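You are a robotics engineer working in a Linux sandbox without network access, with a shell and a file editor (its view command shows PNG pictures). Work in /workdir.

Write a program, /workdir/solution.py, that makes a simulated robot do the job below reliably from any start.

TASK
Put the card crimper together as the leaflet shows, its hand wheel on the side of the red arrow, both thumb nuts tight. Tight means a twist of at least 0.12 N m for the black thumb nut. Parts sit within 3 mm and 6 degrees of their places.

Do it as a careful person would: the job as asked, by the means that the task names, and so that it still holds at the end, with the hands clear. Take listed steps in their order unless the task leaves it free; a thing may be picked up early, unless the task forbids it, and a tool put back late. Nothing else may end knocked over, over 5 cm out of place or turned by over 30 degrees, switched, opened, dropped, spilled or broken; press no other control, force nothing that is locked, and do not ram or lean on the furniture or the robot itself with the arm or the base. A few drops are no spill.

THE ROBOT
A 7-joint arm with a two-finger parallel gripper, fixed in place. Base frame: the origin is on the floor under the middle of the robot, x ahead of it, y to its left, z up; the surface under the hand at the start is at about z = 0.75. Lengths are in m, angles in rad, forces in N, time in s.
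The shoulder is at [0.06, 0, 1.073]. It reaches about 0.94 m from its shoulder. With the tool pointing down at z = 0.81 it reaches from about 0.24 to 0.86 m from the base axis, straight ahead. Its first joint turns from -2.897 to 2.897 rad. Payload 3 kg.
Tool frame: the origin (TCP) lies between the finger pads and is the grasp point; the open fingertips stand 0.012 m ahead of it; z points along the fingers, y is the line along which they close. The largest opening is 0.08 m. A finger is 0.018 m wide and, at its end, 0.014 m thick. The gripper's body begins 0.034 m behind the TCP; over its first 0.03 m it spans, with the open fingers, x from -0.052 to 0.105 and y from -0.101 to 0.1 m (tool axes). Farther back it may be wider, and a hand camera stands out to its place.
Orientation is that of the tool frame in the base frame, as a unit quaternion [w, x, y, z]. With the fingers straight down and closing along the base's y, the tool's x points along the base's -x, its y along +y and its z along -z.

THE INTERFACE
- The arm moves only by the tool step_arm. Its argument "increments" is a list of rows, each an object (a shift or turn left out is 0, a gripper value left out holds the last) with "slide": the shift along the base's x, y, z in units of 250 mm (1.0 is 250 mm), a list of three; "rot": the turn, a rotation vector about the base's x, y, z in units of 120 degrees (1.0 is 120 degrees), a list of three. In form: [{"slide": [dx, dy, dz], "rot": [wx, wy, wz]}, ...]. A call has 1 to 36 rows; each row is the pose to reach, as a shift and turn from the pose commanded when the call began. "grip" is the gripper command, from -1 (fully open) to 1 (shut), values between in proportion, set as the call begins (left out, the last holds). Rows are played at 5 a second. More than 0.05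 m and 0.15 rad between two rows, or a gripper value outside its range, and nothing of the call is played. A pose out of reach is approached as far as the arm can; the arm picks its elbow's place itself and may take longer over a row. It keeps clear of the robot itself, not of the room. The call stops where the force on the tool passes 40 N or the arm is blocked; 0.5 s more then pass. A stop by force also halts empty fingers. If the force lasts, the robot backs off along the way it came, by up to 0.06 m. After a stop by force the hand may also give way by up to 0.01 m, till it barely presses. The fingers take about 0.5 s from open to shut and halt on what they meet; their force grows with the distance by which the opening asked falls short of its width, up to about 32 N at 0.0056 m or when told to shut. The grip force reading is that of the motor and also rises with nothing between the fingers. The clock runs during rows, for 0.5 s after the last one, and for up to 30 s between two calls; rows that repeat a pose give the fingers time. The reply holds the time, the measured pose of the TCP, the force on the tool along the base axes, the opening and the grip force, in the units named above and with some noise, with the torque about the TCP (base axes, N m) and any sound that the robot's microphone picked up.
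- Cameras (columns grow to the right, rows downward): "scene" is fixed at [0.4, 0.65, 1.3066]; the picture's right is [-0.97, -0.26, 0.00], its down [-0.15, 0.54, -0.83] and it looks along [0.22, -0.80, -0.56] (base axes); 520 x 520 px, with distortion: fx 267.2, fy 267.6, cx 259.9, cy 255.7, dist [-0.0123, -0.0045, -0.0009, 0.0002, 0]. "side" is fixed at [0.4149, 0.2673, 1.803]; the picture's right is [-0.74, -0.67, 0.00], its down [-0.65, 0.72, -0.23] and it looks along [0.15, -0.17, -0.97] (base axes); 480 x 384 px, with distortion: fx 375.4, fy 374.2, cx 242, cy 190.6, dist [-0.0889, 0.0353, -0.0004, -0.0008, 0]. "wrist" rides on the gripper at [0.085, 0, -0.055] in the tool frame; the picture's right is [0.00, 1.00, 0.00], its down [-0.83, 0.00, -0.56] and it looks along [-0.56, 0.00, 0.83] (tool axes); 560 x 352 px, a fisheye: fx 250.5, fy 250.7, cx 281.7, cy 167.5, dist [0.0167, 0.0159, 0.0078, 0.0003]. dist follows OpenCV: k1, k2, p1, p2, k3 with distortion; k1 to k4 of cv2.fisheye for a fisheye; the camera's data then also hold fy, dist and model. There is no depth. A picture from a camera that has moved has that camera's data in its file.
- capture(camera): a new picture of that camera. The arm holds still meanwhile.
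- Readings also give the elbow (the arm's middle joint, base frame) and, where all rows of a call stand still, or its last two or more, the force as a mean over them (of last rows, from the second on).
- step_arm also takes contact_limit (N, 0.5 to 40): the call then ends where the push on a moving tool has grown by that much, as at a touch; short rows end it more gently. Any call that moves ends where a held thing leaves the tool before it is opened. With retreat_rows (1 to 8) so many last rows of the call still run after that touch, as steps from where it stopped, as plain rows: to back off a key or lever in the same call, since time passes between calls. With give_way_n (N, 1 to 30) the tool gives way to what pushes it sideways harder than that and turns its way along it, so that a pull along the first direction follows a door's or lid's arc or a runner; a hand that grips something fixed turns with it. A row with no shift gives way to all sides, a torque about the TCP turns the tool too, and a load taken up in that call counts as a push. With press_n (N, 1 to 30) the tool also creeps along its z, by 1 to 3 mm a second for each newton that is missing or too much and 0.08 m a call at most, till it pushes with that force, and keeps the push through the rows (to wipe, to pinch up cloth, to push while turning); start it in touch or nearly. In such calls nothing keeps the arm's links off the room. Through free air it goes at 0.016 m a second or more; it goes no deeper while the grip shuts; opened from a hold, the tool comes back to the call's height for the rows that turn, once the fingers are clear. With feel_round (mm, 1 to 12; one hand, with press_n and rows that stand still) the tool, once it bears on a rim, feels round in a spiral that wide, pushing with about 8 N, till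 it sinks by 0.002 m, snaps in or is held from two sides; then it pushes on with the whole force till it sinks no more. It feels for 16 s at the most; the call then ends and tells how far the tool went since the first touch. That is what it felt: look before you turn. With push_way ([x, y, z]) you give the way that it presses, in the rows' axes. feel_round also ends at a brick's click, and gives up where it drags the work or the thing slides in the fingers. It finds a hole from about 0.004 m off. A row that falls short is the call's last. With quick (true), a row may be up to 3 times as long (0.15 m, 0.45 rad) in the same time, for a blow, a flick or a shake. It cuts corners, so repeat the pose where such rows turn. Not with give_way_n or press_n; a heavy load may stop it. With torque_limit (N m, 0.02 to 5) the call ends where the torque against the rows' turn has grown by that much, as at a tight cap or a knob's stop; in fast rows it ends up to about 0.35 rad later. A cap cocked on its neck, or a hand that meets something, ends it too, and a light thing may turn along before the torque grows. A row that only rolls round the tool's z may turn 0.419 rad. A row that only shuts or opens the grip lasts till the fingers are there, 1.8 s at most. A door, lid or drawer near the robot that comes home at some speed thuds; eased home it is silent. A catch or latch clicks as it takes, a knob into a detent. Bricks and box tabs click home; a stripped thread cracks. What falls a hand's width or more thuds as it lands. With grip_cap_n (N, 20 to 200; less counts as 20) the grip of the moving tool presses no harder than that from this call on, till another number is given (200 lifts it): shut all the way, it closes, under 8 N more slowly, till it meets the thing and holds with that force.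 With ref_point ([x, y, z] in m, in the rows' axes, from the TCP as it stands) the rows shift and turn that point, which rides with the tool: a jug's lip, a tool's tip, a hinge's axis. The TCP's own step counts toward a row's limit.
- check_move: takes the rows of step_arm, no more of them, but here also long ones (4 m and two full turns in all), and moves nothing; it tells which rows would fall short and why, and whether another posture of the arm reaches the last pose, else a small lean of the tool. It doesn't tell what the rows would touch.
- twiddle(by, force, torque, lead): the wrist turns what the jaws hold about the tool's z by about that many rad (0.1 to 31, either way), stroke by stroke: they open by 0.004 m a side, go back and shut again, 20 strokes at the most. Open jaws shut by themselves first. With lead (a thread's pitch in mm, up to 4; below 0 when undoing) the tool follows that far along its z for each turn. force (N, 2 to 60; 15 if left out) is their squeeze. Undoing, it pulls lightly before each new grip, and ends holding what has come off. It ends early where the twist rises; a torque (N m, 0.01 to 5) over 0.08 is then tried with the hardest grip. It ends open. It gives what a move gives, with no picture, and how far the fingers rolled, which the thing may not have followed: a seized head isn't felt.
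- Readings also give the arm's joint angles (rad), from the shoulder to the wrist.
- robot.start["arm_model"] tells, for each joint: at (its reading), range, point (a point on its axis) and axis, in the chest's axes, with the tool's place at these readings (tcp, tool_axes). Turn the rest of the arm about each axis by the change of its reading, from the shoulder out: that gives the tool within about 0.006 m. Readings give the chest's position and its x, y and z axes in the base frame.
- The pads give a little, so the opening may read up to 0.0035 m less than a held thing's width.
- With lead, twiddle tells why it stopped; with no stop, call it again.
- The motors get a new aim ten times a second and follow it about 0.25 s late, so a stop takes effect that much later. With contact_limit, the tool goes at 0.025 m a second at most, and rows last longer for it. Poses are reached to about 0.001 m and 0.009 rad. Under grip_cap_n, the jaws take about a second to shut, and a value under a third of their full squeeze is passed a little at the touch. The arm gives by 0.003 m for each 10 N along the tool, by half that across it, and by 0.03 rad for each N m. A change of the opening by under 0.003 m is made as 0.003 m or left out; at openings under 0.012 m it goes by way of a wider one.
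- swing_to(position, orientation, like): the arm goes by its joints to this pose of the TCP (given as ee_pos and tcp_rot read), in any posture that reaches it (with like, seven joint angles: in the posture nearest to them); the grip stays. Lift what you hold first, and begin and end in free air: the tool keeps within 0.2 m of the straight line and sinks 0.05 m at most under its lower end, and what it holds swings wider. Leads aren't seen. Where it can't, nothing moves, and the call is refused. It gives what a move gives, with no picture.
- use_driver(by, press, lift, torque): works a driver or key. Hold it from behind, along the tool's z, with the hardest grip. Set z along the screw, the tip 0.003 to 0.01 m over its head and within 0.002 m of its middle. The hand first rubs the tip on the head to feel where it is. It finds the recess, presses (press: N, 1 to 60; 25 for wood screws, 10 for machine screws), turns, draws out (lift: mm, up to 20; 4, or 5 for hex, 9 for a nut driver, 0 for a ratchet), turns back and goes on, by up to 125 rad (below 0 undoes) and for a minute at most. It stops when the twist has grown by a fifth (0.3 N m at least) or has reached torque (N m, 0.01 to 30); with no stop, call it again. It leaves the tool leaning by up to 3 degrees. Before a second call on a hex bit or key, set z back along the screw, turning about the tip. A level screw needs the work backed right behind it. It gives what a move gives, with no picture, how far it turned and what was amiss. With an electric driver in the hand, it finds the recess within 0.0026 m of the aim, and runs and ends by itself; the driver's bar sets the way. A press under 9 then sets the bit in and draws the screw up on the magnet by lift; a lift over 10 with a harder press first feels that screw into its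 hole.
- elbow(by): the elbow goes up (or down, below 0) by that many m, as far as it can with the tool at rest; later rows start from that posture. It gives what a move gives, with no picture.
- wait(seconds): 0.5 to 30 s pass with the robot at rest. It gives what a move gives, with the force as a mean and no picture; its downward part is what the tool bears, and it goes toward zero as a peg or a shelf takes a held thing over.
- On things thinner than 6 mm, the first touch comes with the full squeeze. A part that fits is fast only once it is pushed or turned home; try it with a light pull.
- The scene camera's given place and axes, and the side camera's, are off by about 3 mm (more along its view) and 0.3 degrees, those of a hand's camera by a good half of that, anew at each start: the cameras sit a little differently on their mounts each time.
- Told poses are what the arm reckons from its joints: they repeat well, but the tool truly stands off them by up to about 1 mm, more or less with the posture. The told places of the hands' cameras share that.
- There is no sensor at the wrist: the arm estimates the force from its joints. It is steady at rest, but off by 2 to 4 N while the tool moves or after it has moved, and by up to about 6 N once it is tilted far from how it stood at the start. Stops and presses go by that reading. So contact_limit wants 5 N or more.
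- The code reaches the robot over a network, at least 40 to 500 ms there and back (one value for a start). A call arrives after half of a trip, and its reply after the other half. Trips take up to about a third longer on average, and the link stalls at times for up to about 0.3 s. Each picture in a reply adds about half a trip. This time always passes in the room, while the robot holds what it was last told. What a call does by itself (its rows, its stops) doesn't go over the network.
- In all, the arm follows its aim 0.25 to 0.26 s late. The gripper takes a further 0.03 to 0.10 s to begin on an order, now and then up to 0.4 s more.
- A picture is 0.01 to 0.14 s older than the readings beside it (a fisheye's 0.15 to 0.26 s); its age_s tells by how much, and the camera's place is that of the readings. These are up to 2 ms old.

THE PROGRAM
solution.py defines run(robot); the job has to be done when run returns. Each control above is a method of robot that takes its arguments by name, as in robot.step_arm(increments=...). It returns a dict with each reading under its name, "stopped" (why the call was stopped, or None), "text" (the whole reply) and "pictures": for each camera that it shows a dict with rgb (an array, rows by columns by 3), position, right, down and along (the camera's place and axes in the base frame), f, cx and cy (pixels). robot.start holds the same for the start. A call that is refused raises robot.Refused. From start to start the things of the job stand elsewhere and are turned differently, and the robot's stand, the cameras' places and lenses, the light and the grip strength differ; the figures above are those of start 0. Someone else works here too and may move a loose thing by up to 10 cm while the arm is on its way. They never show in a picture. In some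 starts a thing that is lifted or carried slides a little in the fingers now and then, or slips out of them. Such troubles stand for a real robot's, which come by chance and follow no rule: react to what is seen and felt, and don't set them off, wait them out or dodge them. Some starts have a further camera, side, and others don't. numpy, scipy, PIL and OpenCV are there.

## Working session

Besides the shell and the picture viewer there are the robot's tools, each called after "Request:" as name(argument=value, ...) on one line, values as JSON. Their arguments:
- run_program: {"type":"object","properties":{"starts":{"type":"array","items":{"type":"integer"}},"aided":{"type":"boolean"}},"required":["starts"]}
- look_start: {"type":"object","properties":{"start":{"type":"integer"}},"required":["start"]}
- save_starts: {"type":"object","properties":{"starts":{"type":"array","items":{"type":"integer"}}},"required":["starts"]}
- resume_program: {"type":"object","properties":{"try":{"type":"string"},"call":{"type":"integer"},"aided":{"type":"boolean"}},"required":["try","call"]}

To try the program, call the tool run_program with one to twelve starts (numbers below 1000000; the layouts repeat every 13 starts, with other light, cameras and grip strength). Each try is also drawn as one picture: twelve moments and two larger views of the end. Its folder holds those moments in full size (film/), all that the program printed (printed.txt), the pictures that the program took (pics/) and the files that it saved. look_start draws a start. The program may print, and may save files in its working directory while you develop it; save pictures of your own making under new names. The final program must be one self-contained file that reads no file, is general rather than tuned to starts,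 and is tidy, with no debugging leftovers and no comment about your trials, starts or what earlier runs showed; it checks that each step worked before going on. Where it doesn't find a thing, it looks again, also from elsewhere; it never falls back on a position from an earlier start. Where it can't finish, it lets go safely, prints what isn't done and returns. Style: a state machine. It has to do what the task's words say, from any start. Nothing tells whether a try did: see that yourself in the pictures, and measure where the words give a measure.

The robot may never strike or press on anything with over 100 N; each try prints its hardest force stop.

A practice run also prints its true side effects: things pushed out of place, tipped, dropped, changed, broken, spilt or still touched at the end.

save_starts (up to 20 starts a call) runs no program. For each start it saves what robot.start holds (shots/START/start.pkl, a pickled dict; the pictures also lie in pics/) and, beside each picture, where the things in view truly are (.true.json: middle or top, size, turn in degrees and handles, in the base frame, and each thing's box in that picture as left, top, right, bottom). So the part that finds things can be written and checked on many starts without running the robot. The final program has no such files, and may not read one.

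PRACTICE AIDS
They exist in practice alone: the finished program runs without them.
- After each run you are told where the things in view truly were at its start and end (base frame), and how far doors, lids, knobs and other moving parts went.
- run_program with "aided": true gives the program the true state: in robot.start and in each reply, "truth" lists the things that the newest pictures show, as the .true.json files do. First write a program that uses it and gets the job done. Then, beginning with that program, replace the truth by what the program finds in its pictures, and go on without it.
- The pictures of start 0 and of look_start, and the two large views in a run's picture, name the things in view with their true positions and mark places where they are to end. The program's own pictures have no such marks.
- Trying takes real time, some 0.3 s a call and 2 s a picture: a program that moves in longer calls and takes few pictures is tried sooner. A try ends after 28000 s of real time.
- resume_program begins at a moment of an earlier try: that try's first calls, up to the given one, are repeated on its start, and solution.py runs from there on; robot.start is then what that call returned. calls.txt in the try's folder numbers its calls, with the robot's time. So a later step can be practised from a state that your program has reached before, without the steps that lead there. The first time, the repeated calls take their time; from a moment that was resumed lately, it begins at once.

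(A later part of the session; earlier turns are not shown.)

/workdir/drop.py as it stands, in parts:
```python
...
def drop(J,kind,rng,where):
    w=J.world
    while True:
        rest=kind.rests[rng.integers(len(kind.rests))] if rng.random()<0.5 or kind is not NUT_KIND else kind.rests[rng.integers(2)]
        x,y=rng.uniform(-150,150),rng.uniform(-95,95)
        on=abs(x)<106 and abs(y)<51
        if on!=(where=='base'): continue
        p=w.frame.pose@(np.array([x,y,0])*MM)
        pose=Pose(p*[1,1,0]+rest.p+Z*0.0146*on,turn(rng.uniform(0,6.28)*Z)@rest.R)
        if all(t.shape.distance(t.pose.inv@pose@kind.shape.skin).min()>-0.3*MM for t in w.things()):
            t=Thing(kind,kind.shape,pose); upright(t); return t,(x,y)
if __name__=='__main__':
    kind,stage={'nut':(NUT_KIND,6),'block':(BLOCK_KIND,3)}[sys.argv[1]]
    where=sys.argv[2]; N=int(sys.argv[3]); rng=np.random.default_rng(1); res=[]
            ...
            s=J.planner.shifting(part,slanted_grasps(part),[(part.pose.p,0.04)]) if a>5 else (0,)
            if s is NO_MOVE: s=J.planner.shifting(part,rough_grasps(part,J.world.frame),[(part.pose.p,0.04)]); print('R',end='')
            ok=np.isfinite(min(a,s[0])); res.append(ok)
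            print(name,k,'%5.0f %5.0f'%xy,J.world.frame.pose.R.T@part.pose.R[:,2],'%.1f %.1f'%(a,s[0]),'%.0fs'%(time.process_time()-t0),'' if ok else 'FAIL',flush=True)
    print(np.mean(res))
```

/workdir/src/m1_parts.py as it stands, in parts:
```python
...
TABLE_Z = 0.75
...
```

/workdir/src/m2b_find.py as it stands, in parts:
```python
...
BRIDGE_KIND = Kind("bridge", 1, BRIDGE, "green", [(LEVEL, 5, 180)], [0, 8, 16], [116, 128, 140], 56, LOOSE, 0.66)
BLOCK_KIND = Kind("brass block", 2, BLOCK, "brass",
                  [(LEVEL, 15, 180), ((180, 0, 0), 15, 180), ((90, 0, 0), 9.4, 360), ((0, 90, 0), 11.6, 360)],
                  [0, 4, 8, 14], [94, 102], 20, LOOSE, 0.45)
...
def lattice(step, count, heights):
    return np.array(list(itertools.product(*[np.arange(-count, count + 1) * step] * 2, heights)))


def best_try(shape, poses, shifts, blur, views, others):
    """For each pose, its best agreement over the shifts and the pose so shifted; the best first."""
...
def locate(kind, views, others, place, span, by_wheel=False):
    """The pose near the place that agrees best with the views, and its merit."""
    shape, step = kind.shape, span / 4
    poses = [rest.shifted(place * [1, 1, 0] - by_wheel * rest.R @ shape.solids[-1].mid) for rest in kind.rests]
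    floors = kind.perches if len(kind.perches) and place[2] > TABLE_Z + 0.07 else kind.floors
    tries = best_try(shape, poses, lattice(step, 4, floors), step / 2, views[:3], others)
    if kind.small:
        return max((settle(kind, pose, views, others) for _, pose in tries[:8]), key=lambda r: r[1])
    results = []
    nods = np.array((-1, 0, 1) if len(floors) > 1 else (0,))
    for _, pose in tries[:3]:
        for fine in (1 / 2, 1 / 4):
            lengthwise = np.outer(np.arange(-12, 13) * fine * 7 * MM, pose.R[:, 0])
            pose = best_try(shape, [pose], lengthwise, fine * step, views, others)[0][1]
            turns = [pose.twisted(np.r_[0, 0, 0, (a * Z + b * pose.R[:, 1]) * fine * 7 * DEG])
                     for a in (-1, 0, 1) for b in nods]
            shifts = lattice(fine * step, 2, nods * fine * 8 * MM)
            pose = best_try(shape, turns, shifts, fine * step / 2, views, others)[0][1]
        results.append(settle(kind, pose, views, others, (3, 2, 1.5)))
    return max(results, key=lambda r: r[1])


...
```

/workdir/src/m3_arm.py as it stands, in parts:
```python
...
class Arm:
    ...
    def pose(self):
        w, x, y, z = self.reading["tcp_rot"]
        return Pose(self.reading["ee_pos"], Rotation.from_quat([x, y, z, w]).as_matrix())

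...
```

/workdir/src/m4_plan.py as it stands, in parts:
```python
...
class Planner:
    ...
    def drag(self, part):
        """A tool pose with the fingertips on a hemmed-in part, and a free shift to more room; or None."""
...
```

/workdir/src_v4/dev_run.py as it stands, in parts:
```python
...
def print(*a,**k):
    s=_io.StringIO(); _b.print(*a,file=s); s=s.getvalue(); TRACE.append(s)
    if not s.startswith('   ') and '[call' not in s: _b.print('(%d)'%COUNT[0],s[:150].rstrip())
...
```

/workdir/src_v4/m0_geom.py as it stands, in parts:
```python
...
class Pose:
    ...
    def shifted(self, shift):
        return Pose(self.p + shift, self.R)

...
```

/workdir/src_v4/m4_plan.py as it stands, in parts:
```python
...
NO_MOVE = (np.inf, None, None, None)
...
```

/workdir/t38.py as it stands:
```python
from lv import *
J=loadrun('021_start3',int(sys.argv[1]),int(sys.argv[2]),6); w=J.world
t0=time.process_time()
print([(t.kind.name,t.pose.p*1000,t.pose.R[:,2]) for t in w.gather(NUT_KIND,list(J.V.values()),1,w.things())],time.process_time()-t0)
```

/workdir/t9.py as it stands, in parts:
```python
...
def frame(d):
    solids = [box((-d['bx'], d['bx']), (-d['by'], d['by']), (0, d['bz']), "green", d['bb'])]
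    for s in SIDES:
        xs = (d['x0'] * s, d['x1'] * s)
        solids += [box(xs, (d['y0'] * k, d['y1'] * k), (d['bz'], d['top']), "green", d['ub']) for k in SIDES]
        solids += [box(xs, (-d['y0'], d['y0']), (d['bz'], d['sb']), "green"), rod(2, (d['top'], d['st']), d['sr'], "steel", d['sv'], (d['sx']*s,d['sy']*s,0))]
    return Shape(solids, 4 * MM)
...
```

View /workdir/v/a.png

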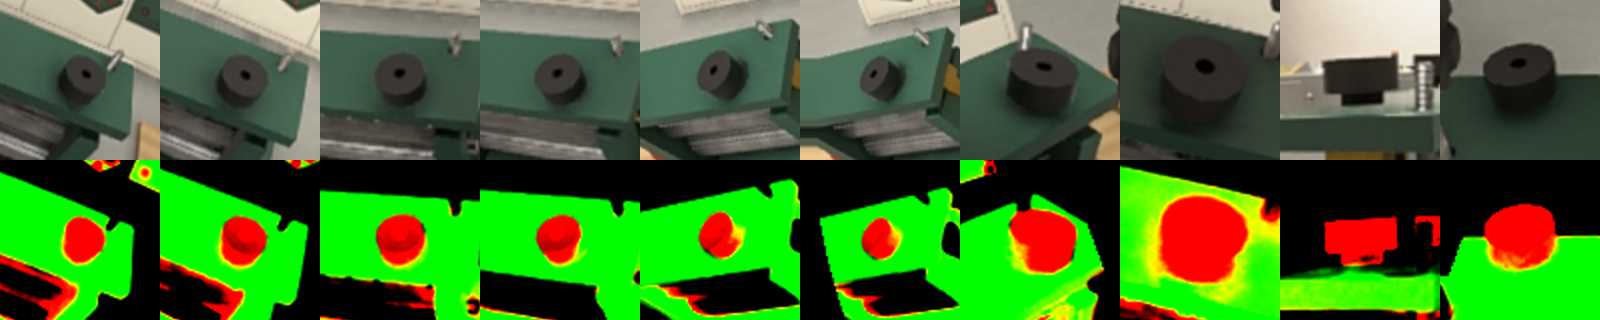

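```bash
cd /workdir && export OMP_NUM_THREADS=1; python3 - <<'E'
p='src/m2b_find.py'; s=open(p).read()
a='''    poses = [rest.shifted(place * [1, 1, 0] - by_wheel * rest.R @ shape.solids[-1].mid) for rest in kind.rests]
    floors = kind.perches if len(kind.perches) and place[2] > TABLE_Z + 0.07 else kind.floors
    tries = best_try(shape, poses, lattice(step, 4, floors), step / 2, views[:3], others)
'''
b='''    floors = kind.perches if len(kind.perches) and place[2] > TABLE_Z + 0.07 else kind.floors
    poses = [rest.shifted(np.r_[place[:2], floors[0]] - by_wheel * rest.R @ shape.solids[-1].mid) for rest in kind.rests]
    tries = best_try(shape, poses, lattice(step, 4, floors - floors[0]), step / 2, views[:3], others)
'''
assert a in s
open(p,'w').write(s.replace(a,b))
E
python3 t38.py 908 934 > o1.txt & python3 t38.py 826 852; wait; cat o1.txt
python3 - <<'E'
s=open('drop.py').read()
s=s.replace('''            ok=np.isfinite''','''            if s is NO_MOVE:
                dr=J.planner.drag(part); print('D',dr and (J.world.frame.pose.R.T@dr[1]*1000,J.world.frame.pose.R.T@dr[0].R[:,2]),end=' '); s=(99 if dr else np.inf,)
            ok=np.isfinite''')
s=s.replace("'block':(BLOCK_KIND,3)}","'block':(BLOCK_KIND,3),'bridge':(BRIDGE_KIND,4)}").replace("if s is NO_MOVE: s=","if s is NO_MOVE and kind.small: s=")
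s=s.replace("x,y=rng.uniform(-150,150),rng.uniform(-95,95)","x,y=rng.uniform(-150,150),rng.uniform(-95,95)*(1 if kind.small else 1.5)")
open('drop.py','w').write(s)
E
(timeout 500 python3 drop.py nut base 4 > o1.txt 2>&1 &) ; timeout 500 python3 drop.py bridge table 3 > o2.txt 2>&1; sleep 30; cat o1.txt; cat o2.txt
```

```text
    thumb nut 0.47 [604.112 709.869 765.058]
    thumb nut 0.46 [589.113 779.24  764.531]
    thumb nut 0.5 [260.674 316.963 768.789]
    thumb nut 0.59 [128.101 412.139 766.241]
    thumb nut 0.37 [688.019 290.573 768.741]
    thumb nut 0.51 [261.382 316.771 769.011]
    thumb nut 0.82 [658.392 151.016 883.459]
[('thumb nut', array([658.392, 151.016, 883.459]), array([-0.037,  0.028,  0.999]))] 9.408794939
    thumb nut 0.39 [602.47  710.26  766.971]
    thumb nut 0.43 [584.96  773.077 771.028]
    thumb nut 0.51 [258.263 313.048 769.712]
    thumb nut 0.58 [148.951 393.844 760.502]
    thumb nut 0.31 [688.35  282.918 769.299]
    thumb nut 0.46 [281.963 300.246 775.047]
    thumb nut 0.82 [658.125 151.02  883.377]
[('thumb nut', array([658.125, 151.02 , 883.377]), array([-0.035,  0.024,  0.999]))] 9.316062372
RD None 020_start112 0   -71    48 [0.284 0.606 0.743] inf inf 7s FAIL
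RD (array([112.583,  65.   ,   0.   ]), array([-0.183, -0.683, -0.707])) 020_start112 1     3    48 [-0.  0. -1.] inf 99.0 8s 
020_start112 2   101   -41 [ 0. -0.  1.] inf 5.1 3s 
RD (array([  65.   , -112.583,   -0.   ]), array([ 0.198,  0.74 , -0.643])) 020_start112 3   -77   -46 [-0.  0. -1.] inf 99.0 6s 
RD None 020_start113 0   -24    31 [ 0.879 -0.477 -0.   ] inf inf 8s FAIL
020_start113 1    87    49 [ 0. -0.  1.] inf 2.8 3s 
RD None 020_start113 2   -94   -20 [ 0. -0.  1.] inf inf 8s FAIL
RD None 020_start113 3     6   -36 [ 0. -0.  1.] inf inf 8s FAIL
020_start114 0    85   -47 [0. 0. 1.] inf 2.9 5s 
RD None 020_start114 1   -92     7 [ 0.13  -0.656  0.743] inf inf 6s FAIL
R020_start114 2  -103   -22 [ 0.83  -0.558  0.   ] inf 8.1 4s 
020_start114 3    97    47 [ 0.168 -0.648  0.743] inf 4.3 3s 
RD (array([  0., 130.,  -0.]), array([ 0.906,  0.   , -0.423])) 020_start115 0   -98    -3 [-0.158  0.65   0.743] inf 99.0 7s 
R020_start115 1  -102   -11 [-0.  0.  1.] inf 8.5 4s 
RD None 020_start115 2   -36    33 [ 0. -0. -1.] inf inf 7s FAIL
RD None 020_start115 3   -28   -38 [-0.  0.  1.] inf inf 6s FAIL
R020_start116 0    44   -42 [-0.  0.  1.] inf 8.0 4s 
RD None 020_start116 1   -99    22 [-0.  0.  1.] inf inf 7s FAIL
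R020_start116 2   -32   -40 [-0.996  0.09  -0.   ] inf 9.0 3s 
020_start112 0   136   -99 [ 0. -0.  1.] inf 3.4 2s 
020_start112 1    35  -133 [ 0. -0.  1.] 2.6 0.0 1s 
020_start112 2   142   -94 [ 0. -0.  1.] inf 3.2 2s 
D (array([-38.637, -10.353,  -0.   ]), array([ 0.067, -0.25 , -0.966])) 020_start113 0    16   121 [ 0. -0.  1.] inf 99.0 4s 
020_start113 1   -71  -137 [ 0. -0.  1.] 3.5 0.0 1s 
020_start113 2   -24  -135 [ 0. -0.  1.] 2.0 0.0 1s 
020_start114 0    99   112 [0. 0. 1.] inf 4.5 2s 
020_start114 1   108   120 [0. 0. 1.] inf 3.3 1s 
020_start114 2   101   124 [0. 0. 1.] inf 4.3 2s 
020_start115 0   142   118 [-0.  0.  1.] 1.4 0.0 1s 
020_start115 1  -127   124 [-0.  0.  1.] 1.5 0.0 1s 
020_start115 2    47  -141 [-0.  0.  1.] inf 3.2 2s 
020_start116 0   106   -99 [-0.  0.  1.] inf 3.8 2s 
020_start116 1  -136   -73 [-0.  0.  1.] 2.4 0.0 0s 
020_start116 2  -116  -107 [-0.  0.  1.] 1.4 0.0 1s 
020_start117 0    10  -125 [-0.  0.  1.] 2.8 0.0 1s 
020_start117 1   -83  -110 [-0.  0.  1.] inf 3.0 2s 
020_start117 2  -144   104 [-0.  0.  1.] 3.8 0.0 1s 
020_start118 0    52   126 [-0. -0.  1.] 4.6 0.0 1s 
020_start118 1  -140  -129 [-0. -0.  1.] 1.9 0.0 1s 
D None 020_start118 2   137   121 [-0. -0.  1.] inf inf 6s FAIL
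020_start120 0  -141   104 [0. 0. 1.] 1.4 0.0 1s 
D (array([40.,  0., -0.]), array([ 0.129,  0.224, -0.966])) 020_start120 1   -46  -109 [0. 0. 1.] inf 99.0 5s 
020_start120 2    72    95 [0. 0. 1.] inf 6.5 2s 
020_start121 0   136   108 [-0.  0.  1.] 2.4 0.0 1s 
020_start121 1   100   130 [-0.  0.  1.] 5.5 4.3 2s 
020_start121 2    85   132 [-0.  0.  1.] 2.6 0.0 1s 
D (array([-125.57 ,   33.646,   -0.   ]), array([ 0.25 , -0.433, -0.866])) 020_start122 0   133    97 [-0.  0.  1.] inf 99.0 4s 
D (array([-125.57 ,   33.646,   -0.   ]), array([ 0.25 , -0.433, -0.866])) 020_start122 1   123   100 [-0.  0.  1.] inf 99.0 4s 
D (array([-70.711,  70.711,  -0.   ]), array([ 0.25 , -0.433, -0.866])) 020_start122 2   128    80 [-0.  0.  1.] inf 99.0 5s 
D (array([ -0., -40.,   0.]), array([ 0.,  0., -1.])) 020_start123 0    23  -108 [-0.  0.  1.] inf 99.0 5s 
020_start123 1  -137  -128 [-0.  0.  1.] 2.9 0.0 1s 
020_start123 2  -111   105 [-0.  0.  1.] inf 3.9 2s 
020_start128 0  -137   107 [0. 0. 1.] 1.4 0.0 1s 
020_start128 1   -61    93 [0. 0. 1.] inf 4.2 2s 
D (array([-10.353,  38.637,   0.   ]), array([ 0.   ,  0.087, -0.996])) 020_start128 2    23    92 [0. 0. 1.] inf 99.0 5s 
D (array([-100.,    0.,   -0.]), array([-0.,  0., -1.])) 019_start110 0   108  -107 [0.001 0.    1.   ] inf 99.0 5s 
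019_start110 1  -138    90 [0.001 0.    1.   ] 2.1 0.0 1s 
019_start110 2  -148   140 [0.001 0.    1.   ] 1.5 0.0 1s 
019_start111 0    98  -114 [ 0. -0.  1.] 3.4 0.0 1s 
019_start111 1   -92  -113 [ 0. -0.  1.] 2.4 0.0 1s 
019_start111 2    86  -131 [ 0. -0.  1.] 3.6 0.0 1s 
0.9761904761904762
```

```bash
cd /workdir && ls && wc -l src/*.py && cat b.sh bd.sh build.sh && cat src/dev_run.py src/dev_drop.py
```

```text
b.sh
bd.sh
bench.py
build.sh
data.py
dev.py
drop.py
dv.py
fit2.py
fit3.py
fit4.py
fitdims.py
geo.py
lg.py
lib0.py
lv.py
mkworlds.py
mont.py
mv.py
o1.txt
o2.txt
pics
rp.py
runs
shots
solution.py
src
src_v1
src_v2
src_v3
src_v4
st.py
start0
t1.py
t10.py
t11.py
t12.py
t13.py
t14.py
t15.py
t16.py
t17.py
t18.py
t19.py
t2.py
t20.py
t21.py
t22.py
t23.py
t24.py
t25.py
t26.py
t27.py
t28.py
t29.py
t3.py
t30.py
t31.py
t32.py
t33.py
t34.py
t35.py
t36.py
t37.py
t38.py
t39.py
t4.py
t5.py
t6.py
t7.py
t8.py
t9.py
tr.py
v
worlds.pkl
    49 src/dev_collect.py
    16 src/dev_collect2.py
    19 src/dev_drop.py
    23 src/dev_log.py
    51 src/dev_run.py
   220 src/m0_geom.py
   114 src/m1_parts.py
   240 src/m2_vision.py
   206 src/m2b_find.py
   135 src/m2c_world.py
   189 src/m3_arm.py
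   341 src/m4_plan.py
   446 src/m5_job.py
  2049 total
#!/bin/bash
cd /workdir; ./build.sh m0_geom m1_parts m2_vision m2b_find m2c_world m3_arm m4_plan m5_job dev_run
#!/bin/bash
cd /workdir; ./build.sh m0_geom m1_parts m2_vision m2b_find m2c_world m3_arm m4_plan m5_job dev_run dev_drop
#!/bin/bash
cd /workdir; for n in "$@"; do cat src/$n.py; done > solution.py; python3 -c "import runpy; runpy.run_path('solution.py')"


import sys as _sys, io as _io, builtins as _b, pickle as _pickle, time as _time, traceback as _tb
np.set_printoptions(precision=2,suppress=True,linewidth=200,legacy='1.25')
LOG=dict(calls=[],marks=[],fits=[])
TRACE=[]
def print(*a,**k):
    s=_io.StringIO(); _b.print(*a,file=s); s=s.getvalue(); TRACE.append(s)
    if not s.startswith('   ') and '[call' not in s: _b.print('(%d)'%COUNT[0],s[:150].rstrip())
class LogRobot:
    def __init__(s, robot):
        s.r=robot; s.Refused=robot.Refused; s.start=robot.start; s.n=0
        LOG['start']=s.pack(robot.start)
    def pack(s,r):
        r=dict(r)
        if r.get('pictures'):
            p=dict(r['pictures']['wrist']); p['png']=cv2.imencode('.png',p.pop('rgb'))[1]; r['pictures']={'wrist':p}
        return r
    def __getattr__(s,name):
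        f=getattr(s.r,name)
        def g(**kw):
            s.n+=1; COUNT[0]=s.n
            try: r=f(**kw)
            except s.Refused as e:
                LOG['calls'].append((name,kw,str(e))); raise
            LOG['calls'].append((name,kw,s.pack(r)))
            if 't' in r: COUNT[1]=r['t']
            snd=[l for l in r['text'].splitlines() if 'sound' in l.lower() or 'heard' in l.lower()]
            if snd or (r['stopped'] and 'contact_limit' not in kw and name!='twiddle') or 'press_n' in kw: print('   [%d %s]'%(s.n,name),r['stopped'],snd,{k:v for k,v in r.items() if k not in('pictures','truth','text','stopped','elbow','chest position','chest axes','tcp_rot','ee_pos','t','joint angles','gripper_force')})
            return r
        return g
COUNT=[0,0]; T0=_time.process_time()
def STATE(job,state):
    print('%s [call %d, t %.0f, cpu %.0f]'%(state.__name__.upper(),COUNT[0],COUNT[1],_time.process_time()-T0),job.arm.joints.round(2) if state.__name__ in('pick','align','insert') else '')
_fit=fit
SHAPES={id(v):k for k,v in list(globals().items()) if isinstance(v,Shape)}
def fit(shape,pose,views,*a,**k):
    p,f=_fit(shape,pose,views,*a,**k)
    LOG['fits'].append((COUNT[0],SHAPES.get(id(shape)),p.p,p.R,f,[(v.n,v.eye.p,v.eye.R) for v in views]))
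    return p,f
_look=Job.look
def _l(self):
    v=_look(self); v.n=COUNT[0]; return v
Job.look=_l
_run=run
def run(robot):
    try: _run(LogRobot(robot))
    except Exception: _tb.print_exc(file=_sys.stdout)
    finally:
        _pickle.dump(LOG,open('log.pkl','wb'))
        open('trace.txt','w').write(''.join(TRACE))


_travel=Job.travel
DROP=dict(done=set(),rng=None,p=0.7)
def _t(self,tool):
    k=len(self.world.mounted)
    if DROP['rng'] is None: DROP['rng']=np.random.default_rng(int(abs(self.world.frame.pose.p[0] if self.world.frame else 0)*1e7)) if self.world.frame else None
    if self.held is not None and not self.shifting and k not in DROP['done']:
        DROP['done'].add(k); rng=DROP['rng']
        if rng.random()<(0.45,0.45,0.7,0.7,0.7,0.9,0.9)[k]:
            path=self.arm.route(tool,self.world.relief(without=self.part),self.held@self.part.shape.skin)
            cut=max(2,int(len(path)*rng.uniform(0.45,1.0)))
            self.arm.follow(path[:cut],0.7)
            print('FORCED DROP',self.part.kind.name,cut,len(path),(self.world.frame.pose.inv@(self.arm.pose@self.held).p*1000).round())
            self.arm.play([self.arm.pose]*3,grip=float(np.clip(1-2*(self.grasp.width+0.02)/WIDE_OPEN,-1,1)))
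            self.arm.grip(0)
            raise Trouble('dropped')
    _travel(self,tool)
Job.travel=_t
```

```bash
cd /workdir && cat src/m5_job.py
```

```text
# ----------------------------------------------------------------------------
# The job, as a state machine: each state is a method that returns the next one
# ----------------------------------------------------------------------------

FIRM_HOLD = spreads(0.6, 0.3, 0.25, 0.4, 0.25, 0.4)
SLID_HOLD = spreads(10, 1, 5, 2, 15, 2)
OVER_STUDS = STUD_TOP + 0.03
PLAY_OF_SEAT, LEAN_OF_SEAT = 3.5 * MM, 10 * DEG
THREAD_PITCH_MM, THREAD_LENGTH, NUT_TORQUE = 1.0, 7 * MM, 0.25
AWKWARD, MOST_SHIFTS, MOST_TROUBLES = 5, 8, 20


class Job:
    def __init__(self, robot):
        self.robot, self.arm, self.world = robot, Arm(robot), World()
        self.camera = Camera(robot.start["pictures"]["wrist"])
        self.planner = Planner(self.arm.kinematics, self.world)
        self.steps, self.sweep_views, self.pairs = leaflet_steps(), [], []
        self.part = self.held = self.grasp = self.opening = self.goal = self.seat = None
        self.first_held, self.hold_views = None, []
        self.hemmed_in = []
        self.troubles = self.retries = self.shifts = 0
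        self.shifting = self.placed = self.hauled = self.tight = self.finished = False

    def run(self):
        state = self.sweep
        while state:
            STATE(self, state)
            try:
                state = state()
            except (Trouble, self.robot.Refused, ValueError, ArithmeticError) as trouble:
                print(f"{state.__name__}: {trouble}")
                self.troubles += 1
                state = self.recover if self.troubles <= MOST_TROUBLES + 2 else self.report

    @property
    def step(self):
        return self.steps[min(len(self.world.mounted), len(self.steps) - 1)]

    # -- Moving and looking --------------------------------------------------

    def travel(self, tool):
        """Goes to a tool pose over everything on the table, with what is held."""
        carrying = self.held is not None
        load = self.held @ self.part.shape.skin if carrying else None
        self.arm.travel(tool, self.world.relief(without=self.part if carrying else None), load)

    def look(self):
        picture = self.robot.capture(camera="wrist")["pictures"]["wrist"]
        return View(self.camera, picture, self.arm.pose.p, self.arm.gap)

    def look_at(self, place, distance, wishes, target=None):
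        """Views of a place from several sides, each wish a yaw and a pitch in degrees."""
        views, relief = [], self.world.relief()
        self.arm.grip(WIDE_OPEN)
        self.arm.tidy_elbow()
        for yaw, pitch in wishes:
            tool = self.planner.viewpoint(place, distance, yaw, pitch, relief, self.world.things(target))
            if tool is not None:
                self.travel(tool)
                views.append(self.look())
        if not views:
            raise Trouble("the camera can't be brought to the place")
        return views

    def station(self, bearing, radius, pitch):
        """A tool pose high over the table."""
        hub = self.arm.kinematics.shoulder
        return Pose(hub * [1, 1, 0] + (radius * np.cos(bearing), radius * np.sin(bearing), TABLE_Z + 0.31),
                    tool_axes(bearing, pitch * DEG))

    def in_turn(self, bearings):
        """The bearings, beginning at the end that is nearer to the hand."""
        here = heading(self.arm.pose.p - self.arm.kinematics.shoulder)
        return bearings if here < np.mean(bearings) else bearings[::-1]

    # -- Finding the things --------------------------------------------------

    def sweep(self):
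        """Looks round the whole table for the frame."""
        self.arm.grip(WIDE_OPEN)
        self.sweep_views = []
        for bearing in self.in_turn((np.arange(-60, 91, 30) - 10 * (self.troubles % 3)) * DEG):
            self.travel(self.station(bearing, 0.52, 5))
            self.sweep_views.append(self.look())
        self.world.find_frame(self.sweep_views)
        return self.overview

    def overview(self):
        """Looks over all that stands round the frame; after a trouble, from other places."""
        reach = self.world.frame.pose.p - self.arm.kinematics.shoulder
        nearer, pitch = ((0, -6), (0.05, 0), (0, 6), (0.1, -6))[self.troubles % 4]
        radius = np.clip(np.hypot(*reach[:2]), 0.6, 0.7) - nearer
        self.arm.grip(WIDE_OPEN)
        self.pairs = []
        for bearing in self.in_turn(heading(reach) + np.linspace(-0.36, 0.36, 4) / (radius + nearer)):
            tool = self.station(bearing, radius, pitch)
            self.pairs.append([])
            for side in self.in_turn(bearing + np.array([-1, 1]) * 0.03) - bearing:
                self.travel(tool.shifted(side * tool.R[:, 1]))
                self.pairs[-1].append(self.look())
        self.world.find_leaflet(self.pairs)
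        if not self.sweep_views:
            self.world.find_frame(sum(self.pairs, []))
        return self.calibrate

    def calibrate(self):
        """Measures the frame from all sides, which also shows how the camera sits on the hand."""
        world = self.world
        views = self.look_at(world.frame.pose.p + 0.06 * Z, 0.24, ((-85, 5), (0, 20), (90, -5), (165, 10)), world.frame)
        world.measure_frame(views, self.camera)
        if self.placed:
            return self.verify
        if self.pairs:
            world.take_stock(views + self.sweep_views + sum(self.pairs, []), self.pairs)
            self.sweep_views, self.pairs = [], []
        return self.choose if self.hauled else self.haul

    def haul(self):
        """Draws a frame that stands at the end of the arm's reach a little nearer, by a prong."""
        arm, world = self.arm, self.world
        shift = self.planner.haul()
        pick = shift is not None and next(self.planner.picks(world.frame, BY_PRONG), None)
        if not pick:
            return self.choose
        self.part, (_, self.grasp, self.opening) = world.frame, pick
        self.approach()
        self.hauled = True
        stopped = arm.line(arm.pose.shifted(shift), 2 * MM)
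        world.move_frame(arm.pose @ self.grasp.pose.inv)
        if stopped:
            raise Trouble("the frame does not slide")
        arm.grip(self.opening)
        arm.rise(OVER_STUDS)
        return self.calibrate

    def wanted(self):
        """The loose parts that the next step can use, the most upright first."""
        parts = [thing for thing in self.world.loose if thing.kind is self.step.kind]
        return sorted(parts, key=lambda part: -part.pose.R[2, 2])

    def choose(self):
        """Chooses the next part or, if the hand has no room to take any, one that is in the way."""
        wanted, name = self.wanted(), self.step.kind.name
        if not wanted:
            raise Trouble(f"no {name} is to be seen")
        gaps = {thing: min(thing.shape.distance(thing.pose.inv @ part.pose @ part.shape.skin).min() for part in wanted)
                for thing in self.world.loose if thing not in wanted}
        neighbours = [thing for thing in sorted(gaps, key=gaps.get) if gaps[thing] < 0.1]
        self.part = next((thing for thing in wanted + neighbours if thing not in self.hemmed_in), None)
        return self.examine if self.part else self.drag

    def drag(self):
        """Draws a part that can't be taken out of its tight place, with the fingertips on its top."""
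        arm, name = self.arm, self.step.kind.name
        plan = self.shifts < MOST_SHIFTS and next(filter(None, map(self.planner.drag, self.wanted())), None)
        if not plan:
            raise Trouble(f"the hand has no room to take the {name}")
        tool, shift = plan
        self.shifts += 1
        arm.grip(NEARLY_SHUT)
        self.travel(tool.shifted(8 * MM * Z))
        if not arm.line(tool.shifted(-5 * MM * Z), 1 * MM, contact_limit=6):
            raise Trouble(f"the fingers do not meet the {name}")
        print('   drag', shift * 1000, tool.twist_to(arm.pose) * 1000, tool.R[:, 2], arm.force)
        arm.play([arm.pose.shifted(step - 2 * MM * Z) for step in np.linspace(0, shift, 30)])
        print('   dragged', arm.force)
        arm.rise(OVER_STUDS)
        return self.overview

    def examine(self):
        """Looks closely at the part and plans how to take it: to its seat, or first to a better place."""
        part, kind, planner = self.part, self.part.kind, self.planner
        views = self.look_at(part.pose.p, 0.15 + 0.7 * kind.shape.radius, ((-40, 5), (40, 5)), part)
        pose, merit = measure(kind, part.pose, views, self.world.things(part))
        print('   examine', kind.name, round(merit, 2), pose.p * 1000, pose.R[:, 2])
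        if merit < 0.42:
            self.world.mirages.append((kind, part.pose.p))
            raise Trouble(f"the {kind.name} is not where it was seen")
        part.pose = pose
        upright(part)
        move = planner.assembly(part, self.step) if kind is self.step.kind else NO_MOVE
        self.shifting, self.retries = False, 0
        if move[0] > AWKWARD and self.shifts < MOST_SHIFTS:
            shunned = [(thing.pose.p, 0.2) for thing in self.wanted() if kind is not self.step.kind]
            shunned.append((part.pose.p, 0.04))
            aside = planner.shifting(part, slanted_grasps(part), shunned)
            if aside is NO_MOVE and move is NO_MOVE and kind.small:
                aside = planner.shifting(part, rough_grasps(part, self.world.frame), shunned)
            self.shifting = aside[0] + 3 * (1 + self.shifts) < move[0]
            move = aside if self.shifting else move
        if move is NO_MOVE:
            self.hemmed_in.append(part)
            return self.choose
        _, self.grasp, self.opening, self.goal = move
        self.seat = self.step.seat if self.shifting else self.world.frame.pose.inv @ self.goal
        print('   plan', round(move[0], 2), self.shifting, self.grasp.pose.p * 1000, self.grasp.pose.R[:, 2], self.opening, self.goal.p)
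        return self.pick

    # -- Handling a part -----------------------------------------------------

    def approach(self):
        """Shuts the fingers on the part, after a last look from just above it."""
        arm, part, grasp = self.arm, self.part, self.grasp
        arm.grip(self.opening)
        self.travel((part.pose @ grasp.pose).shifted(0.04 * Z))
        views, others = [self.look()], self.world.things(part)
        pose, found = fit(part.shape, part.pose, views, others, spreads(2, 2, 0.3, 0.5, 0.5, 1))
        print('   last look', round(merit(part.shape, pose, views, others, found), 2), part.pose.twist_to(pose) * 1000)
        if found < 0.48 and merit(part.shape, pose, views, others, found) < 0.38:
            raise Trouble(f"the {part.kind.name} has moved")
        part.pose = pose
        tool = pose @ grasp.pose
        if arm.line(tool.shifted(0.025 * Z), 0.008) or arm.line(tool, 0.003, contact_limit=8):
            raise Trouble("the fingers met something on the way down")
        arm.grip(0)
        print('   gap', arm.gap, arm.force)
        if not grasp.least < arm.gap < grasp.width + 2 * MM:
            raise Trouble(f"the fingers did not shut on the {part.kind.name}")

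    def pick(self):
        """Takes the part and lifts it."""
        arm = self.arm
        self.approach()
        self.held = arm.pose.inv @ self.part.pose
        self.held.p[1] = self.grasp.pose.inv.p[1]
        self.first_held, self.hold_views, self.hemmed_in = self.held, [], []
        arm.line(arm.pose.shifted(0.03 * Z), 0.006)
        self.feel_hold()
        return self.set_down if self.shifting else self.align

    def feel_hold(self):
        if self.arm.gap < self.grasp.least:
            raise Trouble(f"the {self.part.kind.name} has slipped out")

    def check_hold(self, view):
        """Measures how the part sits in the fingers: as it did, or slid to a new place."""
        self.feel_hold()
        shape, newest = self.part.shape, [view.in_hand()]
        pads = [Thing(None, Shape(fingers(self.arm.gap + 2 * MM)), Pose())]
        slid = self.held
        for step in (3 * MM, 1 * MM):
            turns = [Pose(R=turn(Y * k * step * 20)) @ slid for k in range(-3, 4)]
            slid = best_try(shape, turns, lattice(step, 4, [0])[:, [0, 2, 1]], step / 2, newest, pads)[0][1]
        kept, _ = fit(shape, self.held, self.hold_views + newest, pads, FIRM_HOLD, (4, 3, 2, 1.5), prior=self.first_held)
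        results = [(kept, 0.04)] + [(fit(shape, start, newest, pads, SLID_HOLD, (6, 4, 3, 2, 1.5), prior=kept)[0], 0)
                                    for start in (kept, slid)]
        scores = [rate(shape, pose, newest, pads) + bonus for pose, bonus in results]
        best = int(np.argmax(scores))
        print('   hold', best, np.round(scores, 2), self.held.twist_to(results[best][0]) * 1000)
        if scores[best] < 0.4:
            raise Trouble(f"the {self.part.kind.name} sits askew in the fingers")
        self.held = results[best][0]
        if best > 0:
            self.first_held, self.hold_views = self.held, []
        self.hold_views += newest
        view.hide(shape, view.tool @ self.held)

    def check_frame(self, views, hiders=()):
        if not self.world.follow_frame(views, hiders):
            self.retries = 2
            raise Trouble("the frame has moved")

    def tool_at(self, above):
        """The tool's pose that holds the part so far above its seat."""
        return (self.world.frame.pose @ self.seat).shifted(above * Z) @ self.held.inv

    def above_seat(self):
        return self.arm.pose.p[2] - self.tool_at(0).p[2]

    def align(self):
        """Measures the frame and the part from both sides of the seat, then from just over it."""
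        arm = self.arm
        clear = STUD_TOP + 0.018 - (self.seat @ self.part.shape.skin)[:, 2].min()
        high = self.tool_at(clear)
        sides = [high.shifted(side * 0.085 * unit(high.R[:, 1] * [1, 1, 0])) for side in SIDES]
        views = []
        for tool in sorted(sides, key=lambda tool: np.linalg.norm(tool.p - arm.pose.p)):
            if np.isfinite(arm.kinematics.solve([tool])[1][0]):
                self.travel(tool)
                views.append(self.look())
                self.check_hold(views[-1])
        if views:
            self.check_frame(views)
        self.travel(self.tool_at(clear))
        arm.line(self.tool_at(self.step.rise + 6 * MM), 0.004, contact_limit=8)
        views.append(self.look())
        self.check_hold(views[-1])
        self.check_frame(views)
        return self.insert

    def insert(self):
        """Lowers the part onto its seat (a nut onto its thread), feeling round where it catches."""
        arm, step = self.arm, self.step
        for _ in range(3):
            arm.line(self.tool_at(step.rise + 2 * MM), 0.002)
            miss = arm.pose.twist_to(self.tool_at(step.rise + 2 * MM))
            if np.linalg.norm(miss[:2]) + np.linalg.norm(miss[3:]) * self.part.shape.radius < 0.35 * MM:
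                break
        rest = THREAD_LENGTH * (step.kind is NUT_KIND)
        aside, snags = np.zeros(3), 0
        while snags < 3:
            goal = self.tool_at(max(self.above_seat() - 0.05, rest - 3 * MM)).shifted(aside)
            stopped = arm.line(goal, 1.5 * MM, contact_limit=7)
            self.feel_hold()
            print('   lowered', bool(stopped), round(self.above_seat() * 1000, 1), arm.force)
            snagged = stopped or arm.pose.p[2] > goal.p[2] + 3 * MM
            if snagged and self.above_seat() > rest + step.felt_slack:
                arm.play([arm.pose] * 3, press_n=8, feel_round=3, push_way=[0, 0, -1])
                self.feel_hold()
                aside, snags = (arm.pose.p - self.tool_at(0).p) * [1, 1, 0], snags + 1
                print('   felt', self.tool_at(0).twist_to(arm.pose) * 1000)
            if self.above_seat() < rest + step.felt_slack + (snags > 0) * MM:
                return self.screw if step.kind is NUT_KIND else self.release
        raise Trouble(f"{step.name} does not go in")

    def tighten(self):
        """Turns the nut between the fingers down till it takes the torque; tells whether it did."""
        for torque in NUT_TORQUE * np.array([1, 1, 1, 1, 0.75, 0.75]):
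            stopped = self.arm.call("twiddle", by=25, force=20, torque=torque, lead=THREAD_PITCH_MM)
            self.arm.shut = False
            print('   twiddled', stopped, self.arm.reading["fingers rolled"], self.arm.pose.p[2])
            if stopped:
                return "torque" in stopped
        return False

    def screw(self):
        """Screws the nut down its stud."""
        self.part.pose, self.held, self.placed = self.world.frame.pose @ self.seat, None, True
        self.tight = self.tighten()
        self.arm.rise(OVER_STUDS)
        return self.verify

    def let_go(self, height):
        """Opens the fingers a little and draws them straight up."""
        self.part.pose, self.held = self.arm.pose @ self.held, None
        self.arm.grip(self.grasp.width + RELEASE)
        self.arm.rise(height)

    def release(self):
        self.placed = True
        self.let_go(OVER_STUDS)
        return self.verify

    def set_down(self):
        """Sets the part down at the goal, which is a place on the table or a board."""
        arm = self.arm
        self.travel((self.goal @ self.held.inv).shifted(0.025 * Z))
        if self.shifting and not self.grasp.rough:
            self.check_hold(self.look())
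        tool = self.goal @ self.held.inv
        arm.line(tool.shifted(4 * MM * Z), 0.003, contact_limit=8)
        arm.line(tool.shifted(-0.5 * MM * Z), 1 * MM, contact_limit=5)
        self.let_go(tool.p[2] - TABLE_Z + 0.04)
        self.shifts += self.shifting
        return self.choose if self.shifting else self.recover

    # -- Checking the work ---------------------------------------------------

    def verify(self):
        """Looks whether the part that has left the hand sits on its seat."""
        world, part, step = self.world, self.part, self.step
        part.pose = world.frame.pose @ self.seat
        views = self.look_at(part.pose.p, 0.16 + 0.6 * part.shape.radius, ((-45, 10), (45, 10)), part)
        self.check_frame(views, [part])
        seat, self.placed = world.frame.pose @ self.seat, False
        part.pose, merit = locate_over(step, seat, views, [world.frame] + world.mounted)
        shift, lean = misfit(part, seat)
        print('   verify', round(merit, 2), shift * 1000, round(lean / DEG, 1))
        if merit < 0.45:
            raise Trouble(f"{step.name} is not at its seat")
        over_seat = np.linalg.norm(shift[:2]) < PLAY_OF_SEAT
        if over_seat and shift[2] < step.seen_slack and lean < LEAN_OF_SEAT and (step.kind is not NUT_KIND or self.tight):
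            part.pose, self.shifts = seat, 0
            world.loose.remove(part)
            world.mounted.append(part)
            return self.choose if len(world.mounted) < len(self.steps) else self.retighten
        print(f"verify: {step.name} is not home")
        self.troubles += 1
        if self.troubles > MOST_TROUBLES:
            return self.recover
        if step.kind is NUT_KIND and over_seat and shift[2] < THREAD_LENGTH + 3 * MM:
            self.placed, self.tight = True, False
            self.straddle(Pose(seat.p + shift[2] * Z, seat.R))
            return self.screw
        return self.examine

    def straddle(self, nut):
        """Brings the open fingers down round a nut that is on its stud."""
        tools = [Pose(nut.p + 9 * MM * Z, tool_axes(yaw * DEG)) for yaw in range(0, 360, 15)]
        tool = tools[np.argmin(self.arm.kinematics.solve(tools)[1])]
        self.travel(tool.shifted(0.04 * Z))
        self.arm.grip(44 * MM)
        if self.arm.line(tool, 0.003, contact_limit=8):
            raise Trouble("the fingers met something on the way down")

    def retighten(self):
        """Tries the torque of the first nut again, now that the second bears on the bridge."""
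        self.straddle(self.world.mounted[-2].pose)
        if not self.tighten():
            raise Trouble("the first thumb nut does not take the torque")
        self.finished = True
        self.arm.rise(0.3)
        return self.report

    def report(self):
        if self.finished:
            print("The crimper is together and both thumb nuts are tight.")
        else:
            left = [f"fitting {step.name}" for step in self.steps[len(self.world.mounted):]]
            print("Not done: " + ", ".join(left + ["the last check of the thumb nuts"]))

    # -- After a trouble -----------------------------------------------------

    def recover(self):
        """Tries again with a part that is still held, else frees the hand and looks anew."""
        arm, world = self.arm, self.world
        arm.call("wait", seconds=1)
        was_carrying = self.held is not None
        if was_carrying and arm.gap > self.grasp.least:
            self.retries += 1
            if self.retries <= 3:
                arm.rise(0.06 if self.shifting else OVER_STUDS + 0.02)
                if self.retries < 3 and self.troubles <= MOST_TROUBLES and not self.shifting:
                    return self.align
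                self.goal, self.shifting = self.part.pose, False
                return self.set_down
        self.held = None
        if arm.shut:
            arm.grip(max(arm.gap, self.grasp.width) + RELEASE)
        arm.rise(OVER_STUDS + 0.02)
        if self.troubles > MOST_TROUBLES:
            return self.report
        if len(world.mounted) == len(self.steps):
            return self.retighten
        if was_carrying and self.part.kind is self.step.kind:
            if np.linalg.norm((arm.pose.p - world.frame.pose @ self.seat.p)[:2]) < 0.04:
                self.placed, self.tight = True, False
                return self.verify
        return self.sweep if world.frame is None or self.troubles % 3 == 0 else self.overview


def run(robot):
    Job(robot).run()
```

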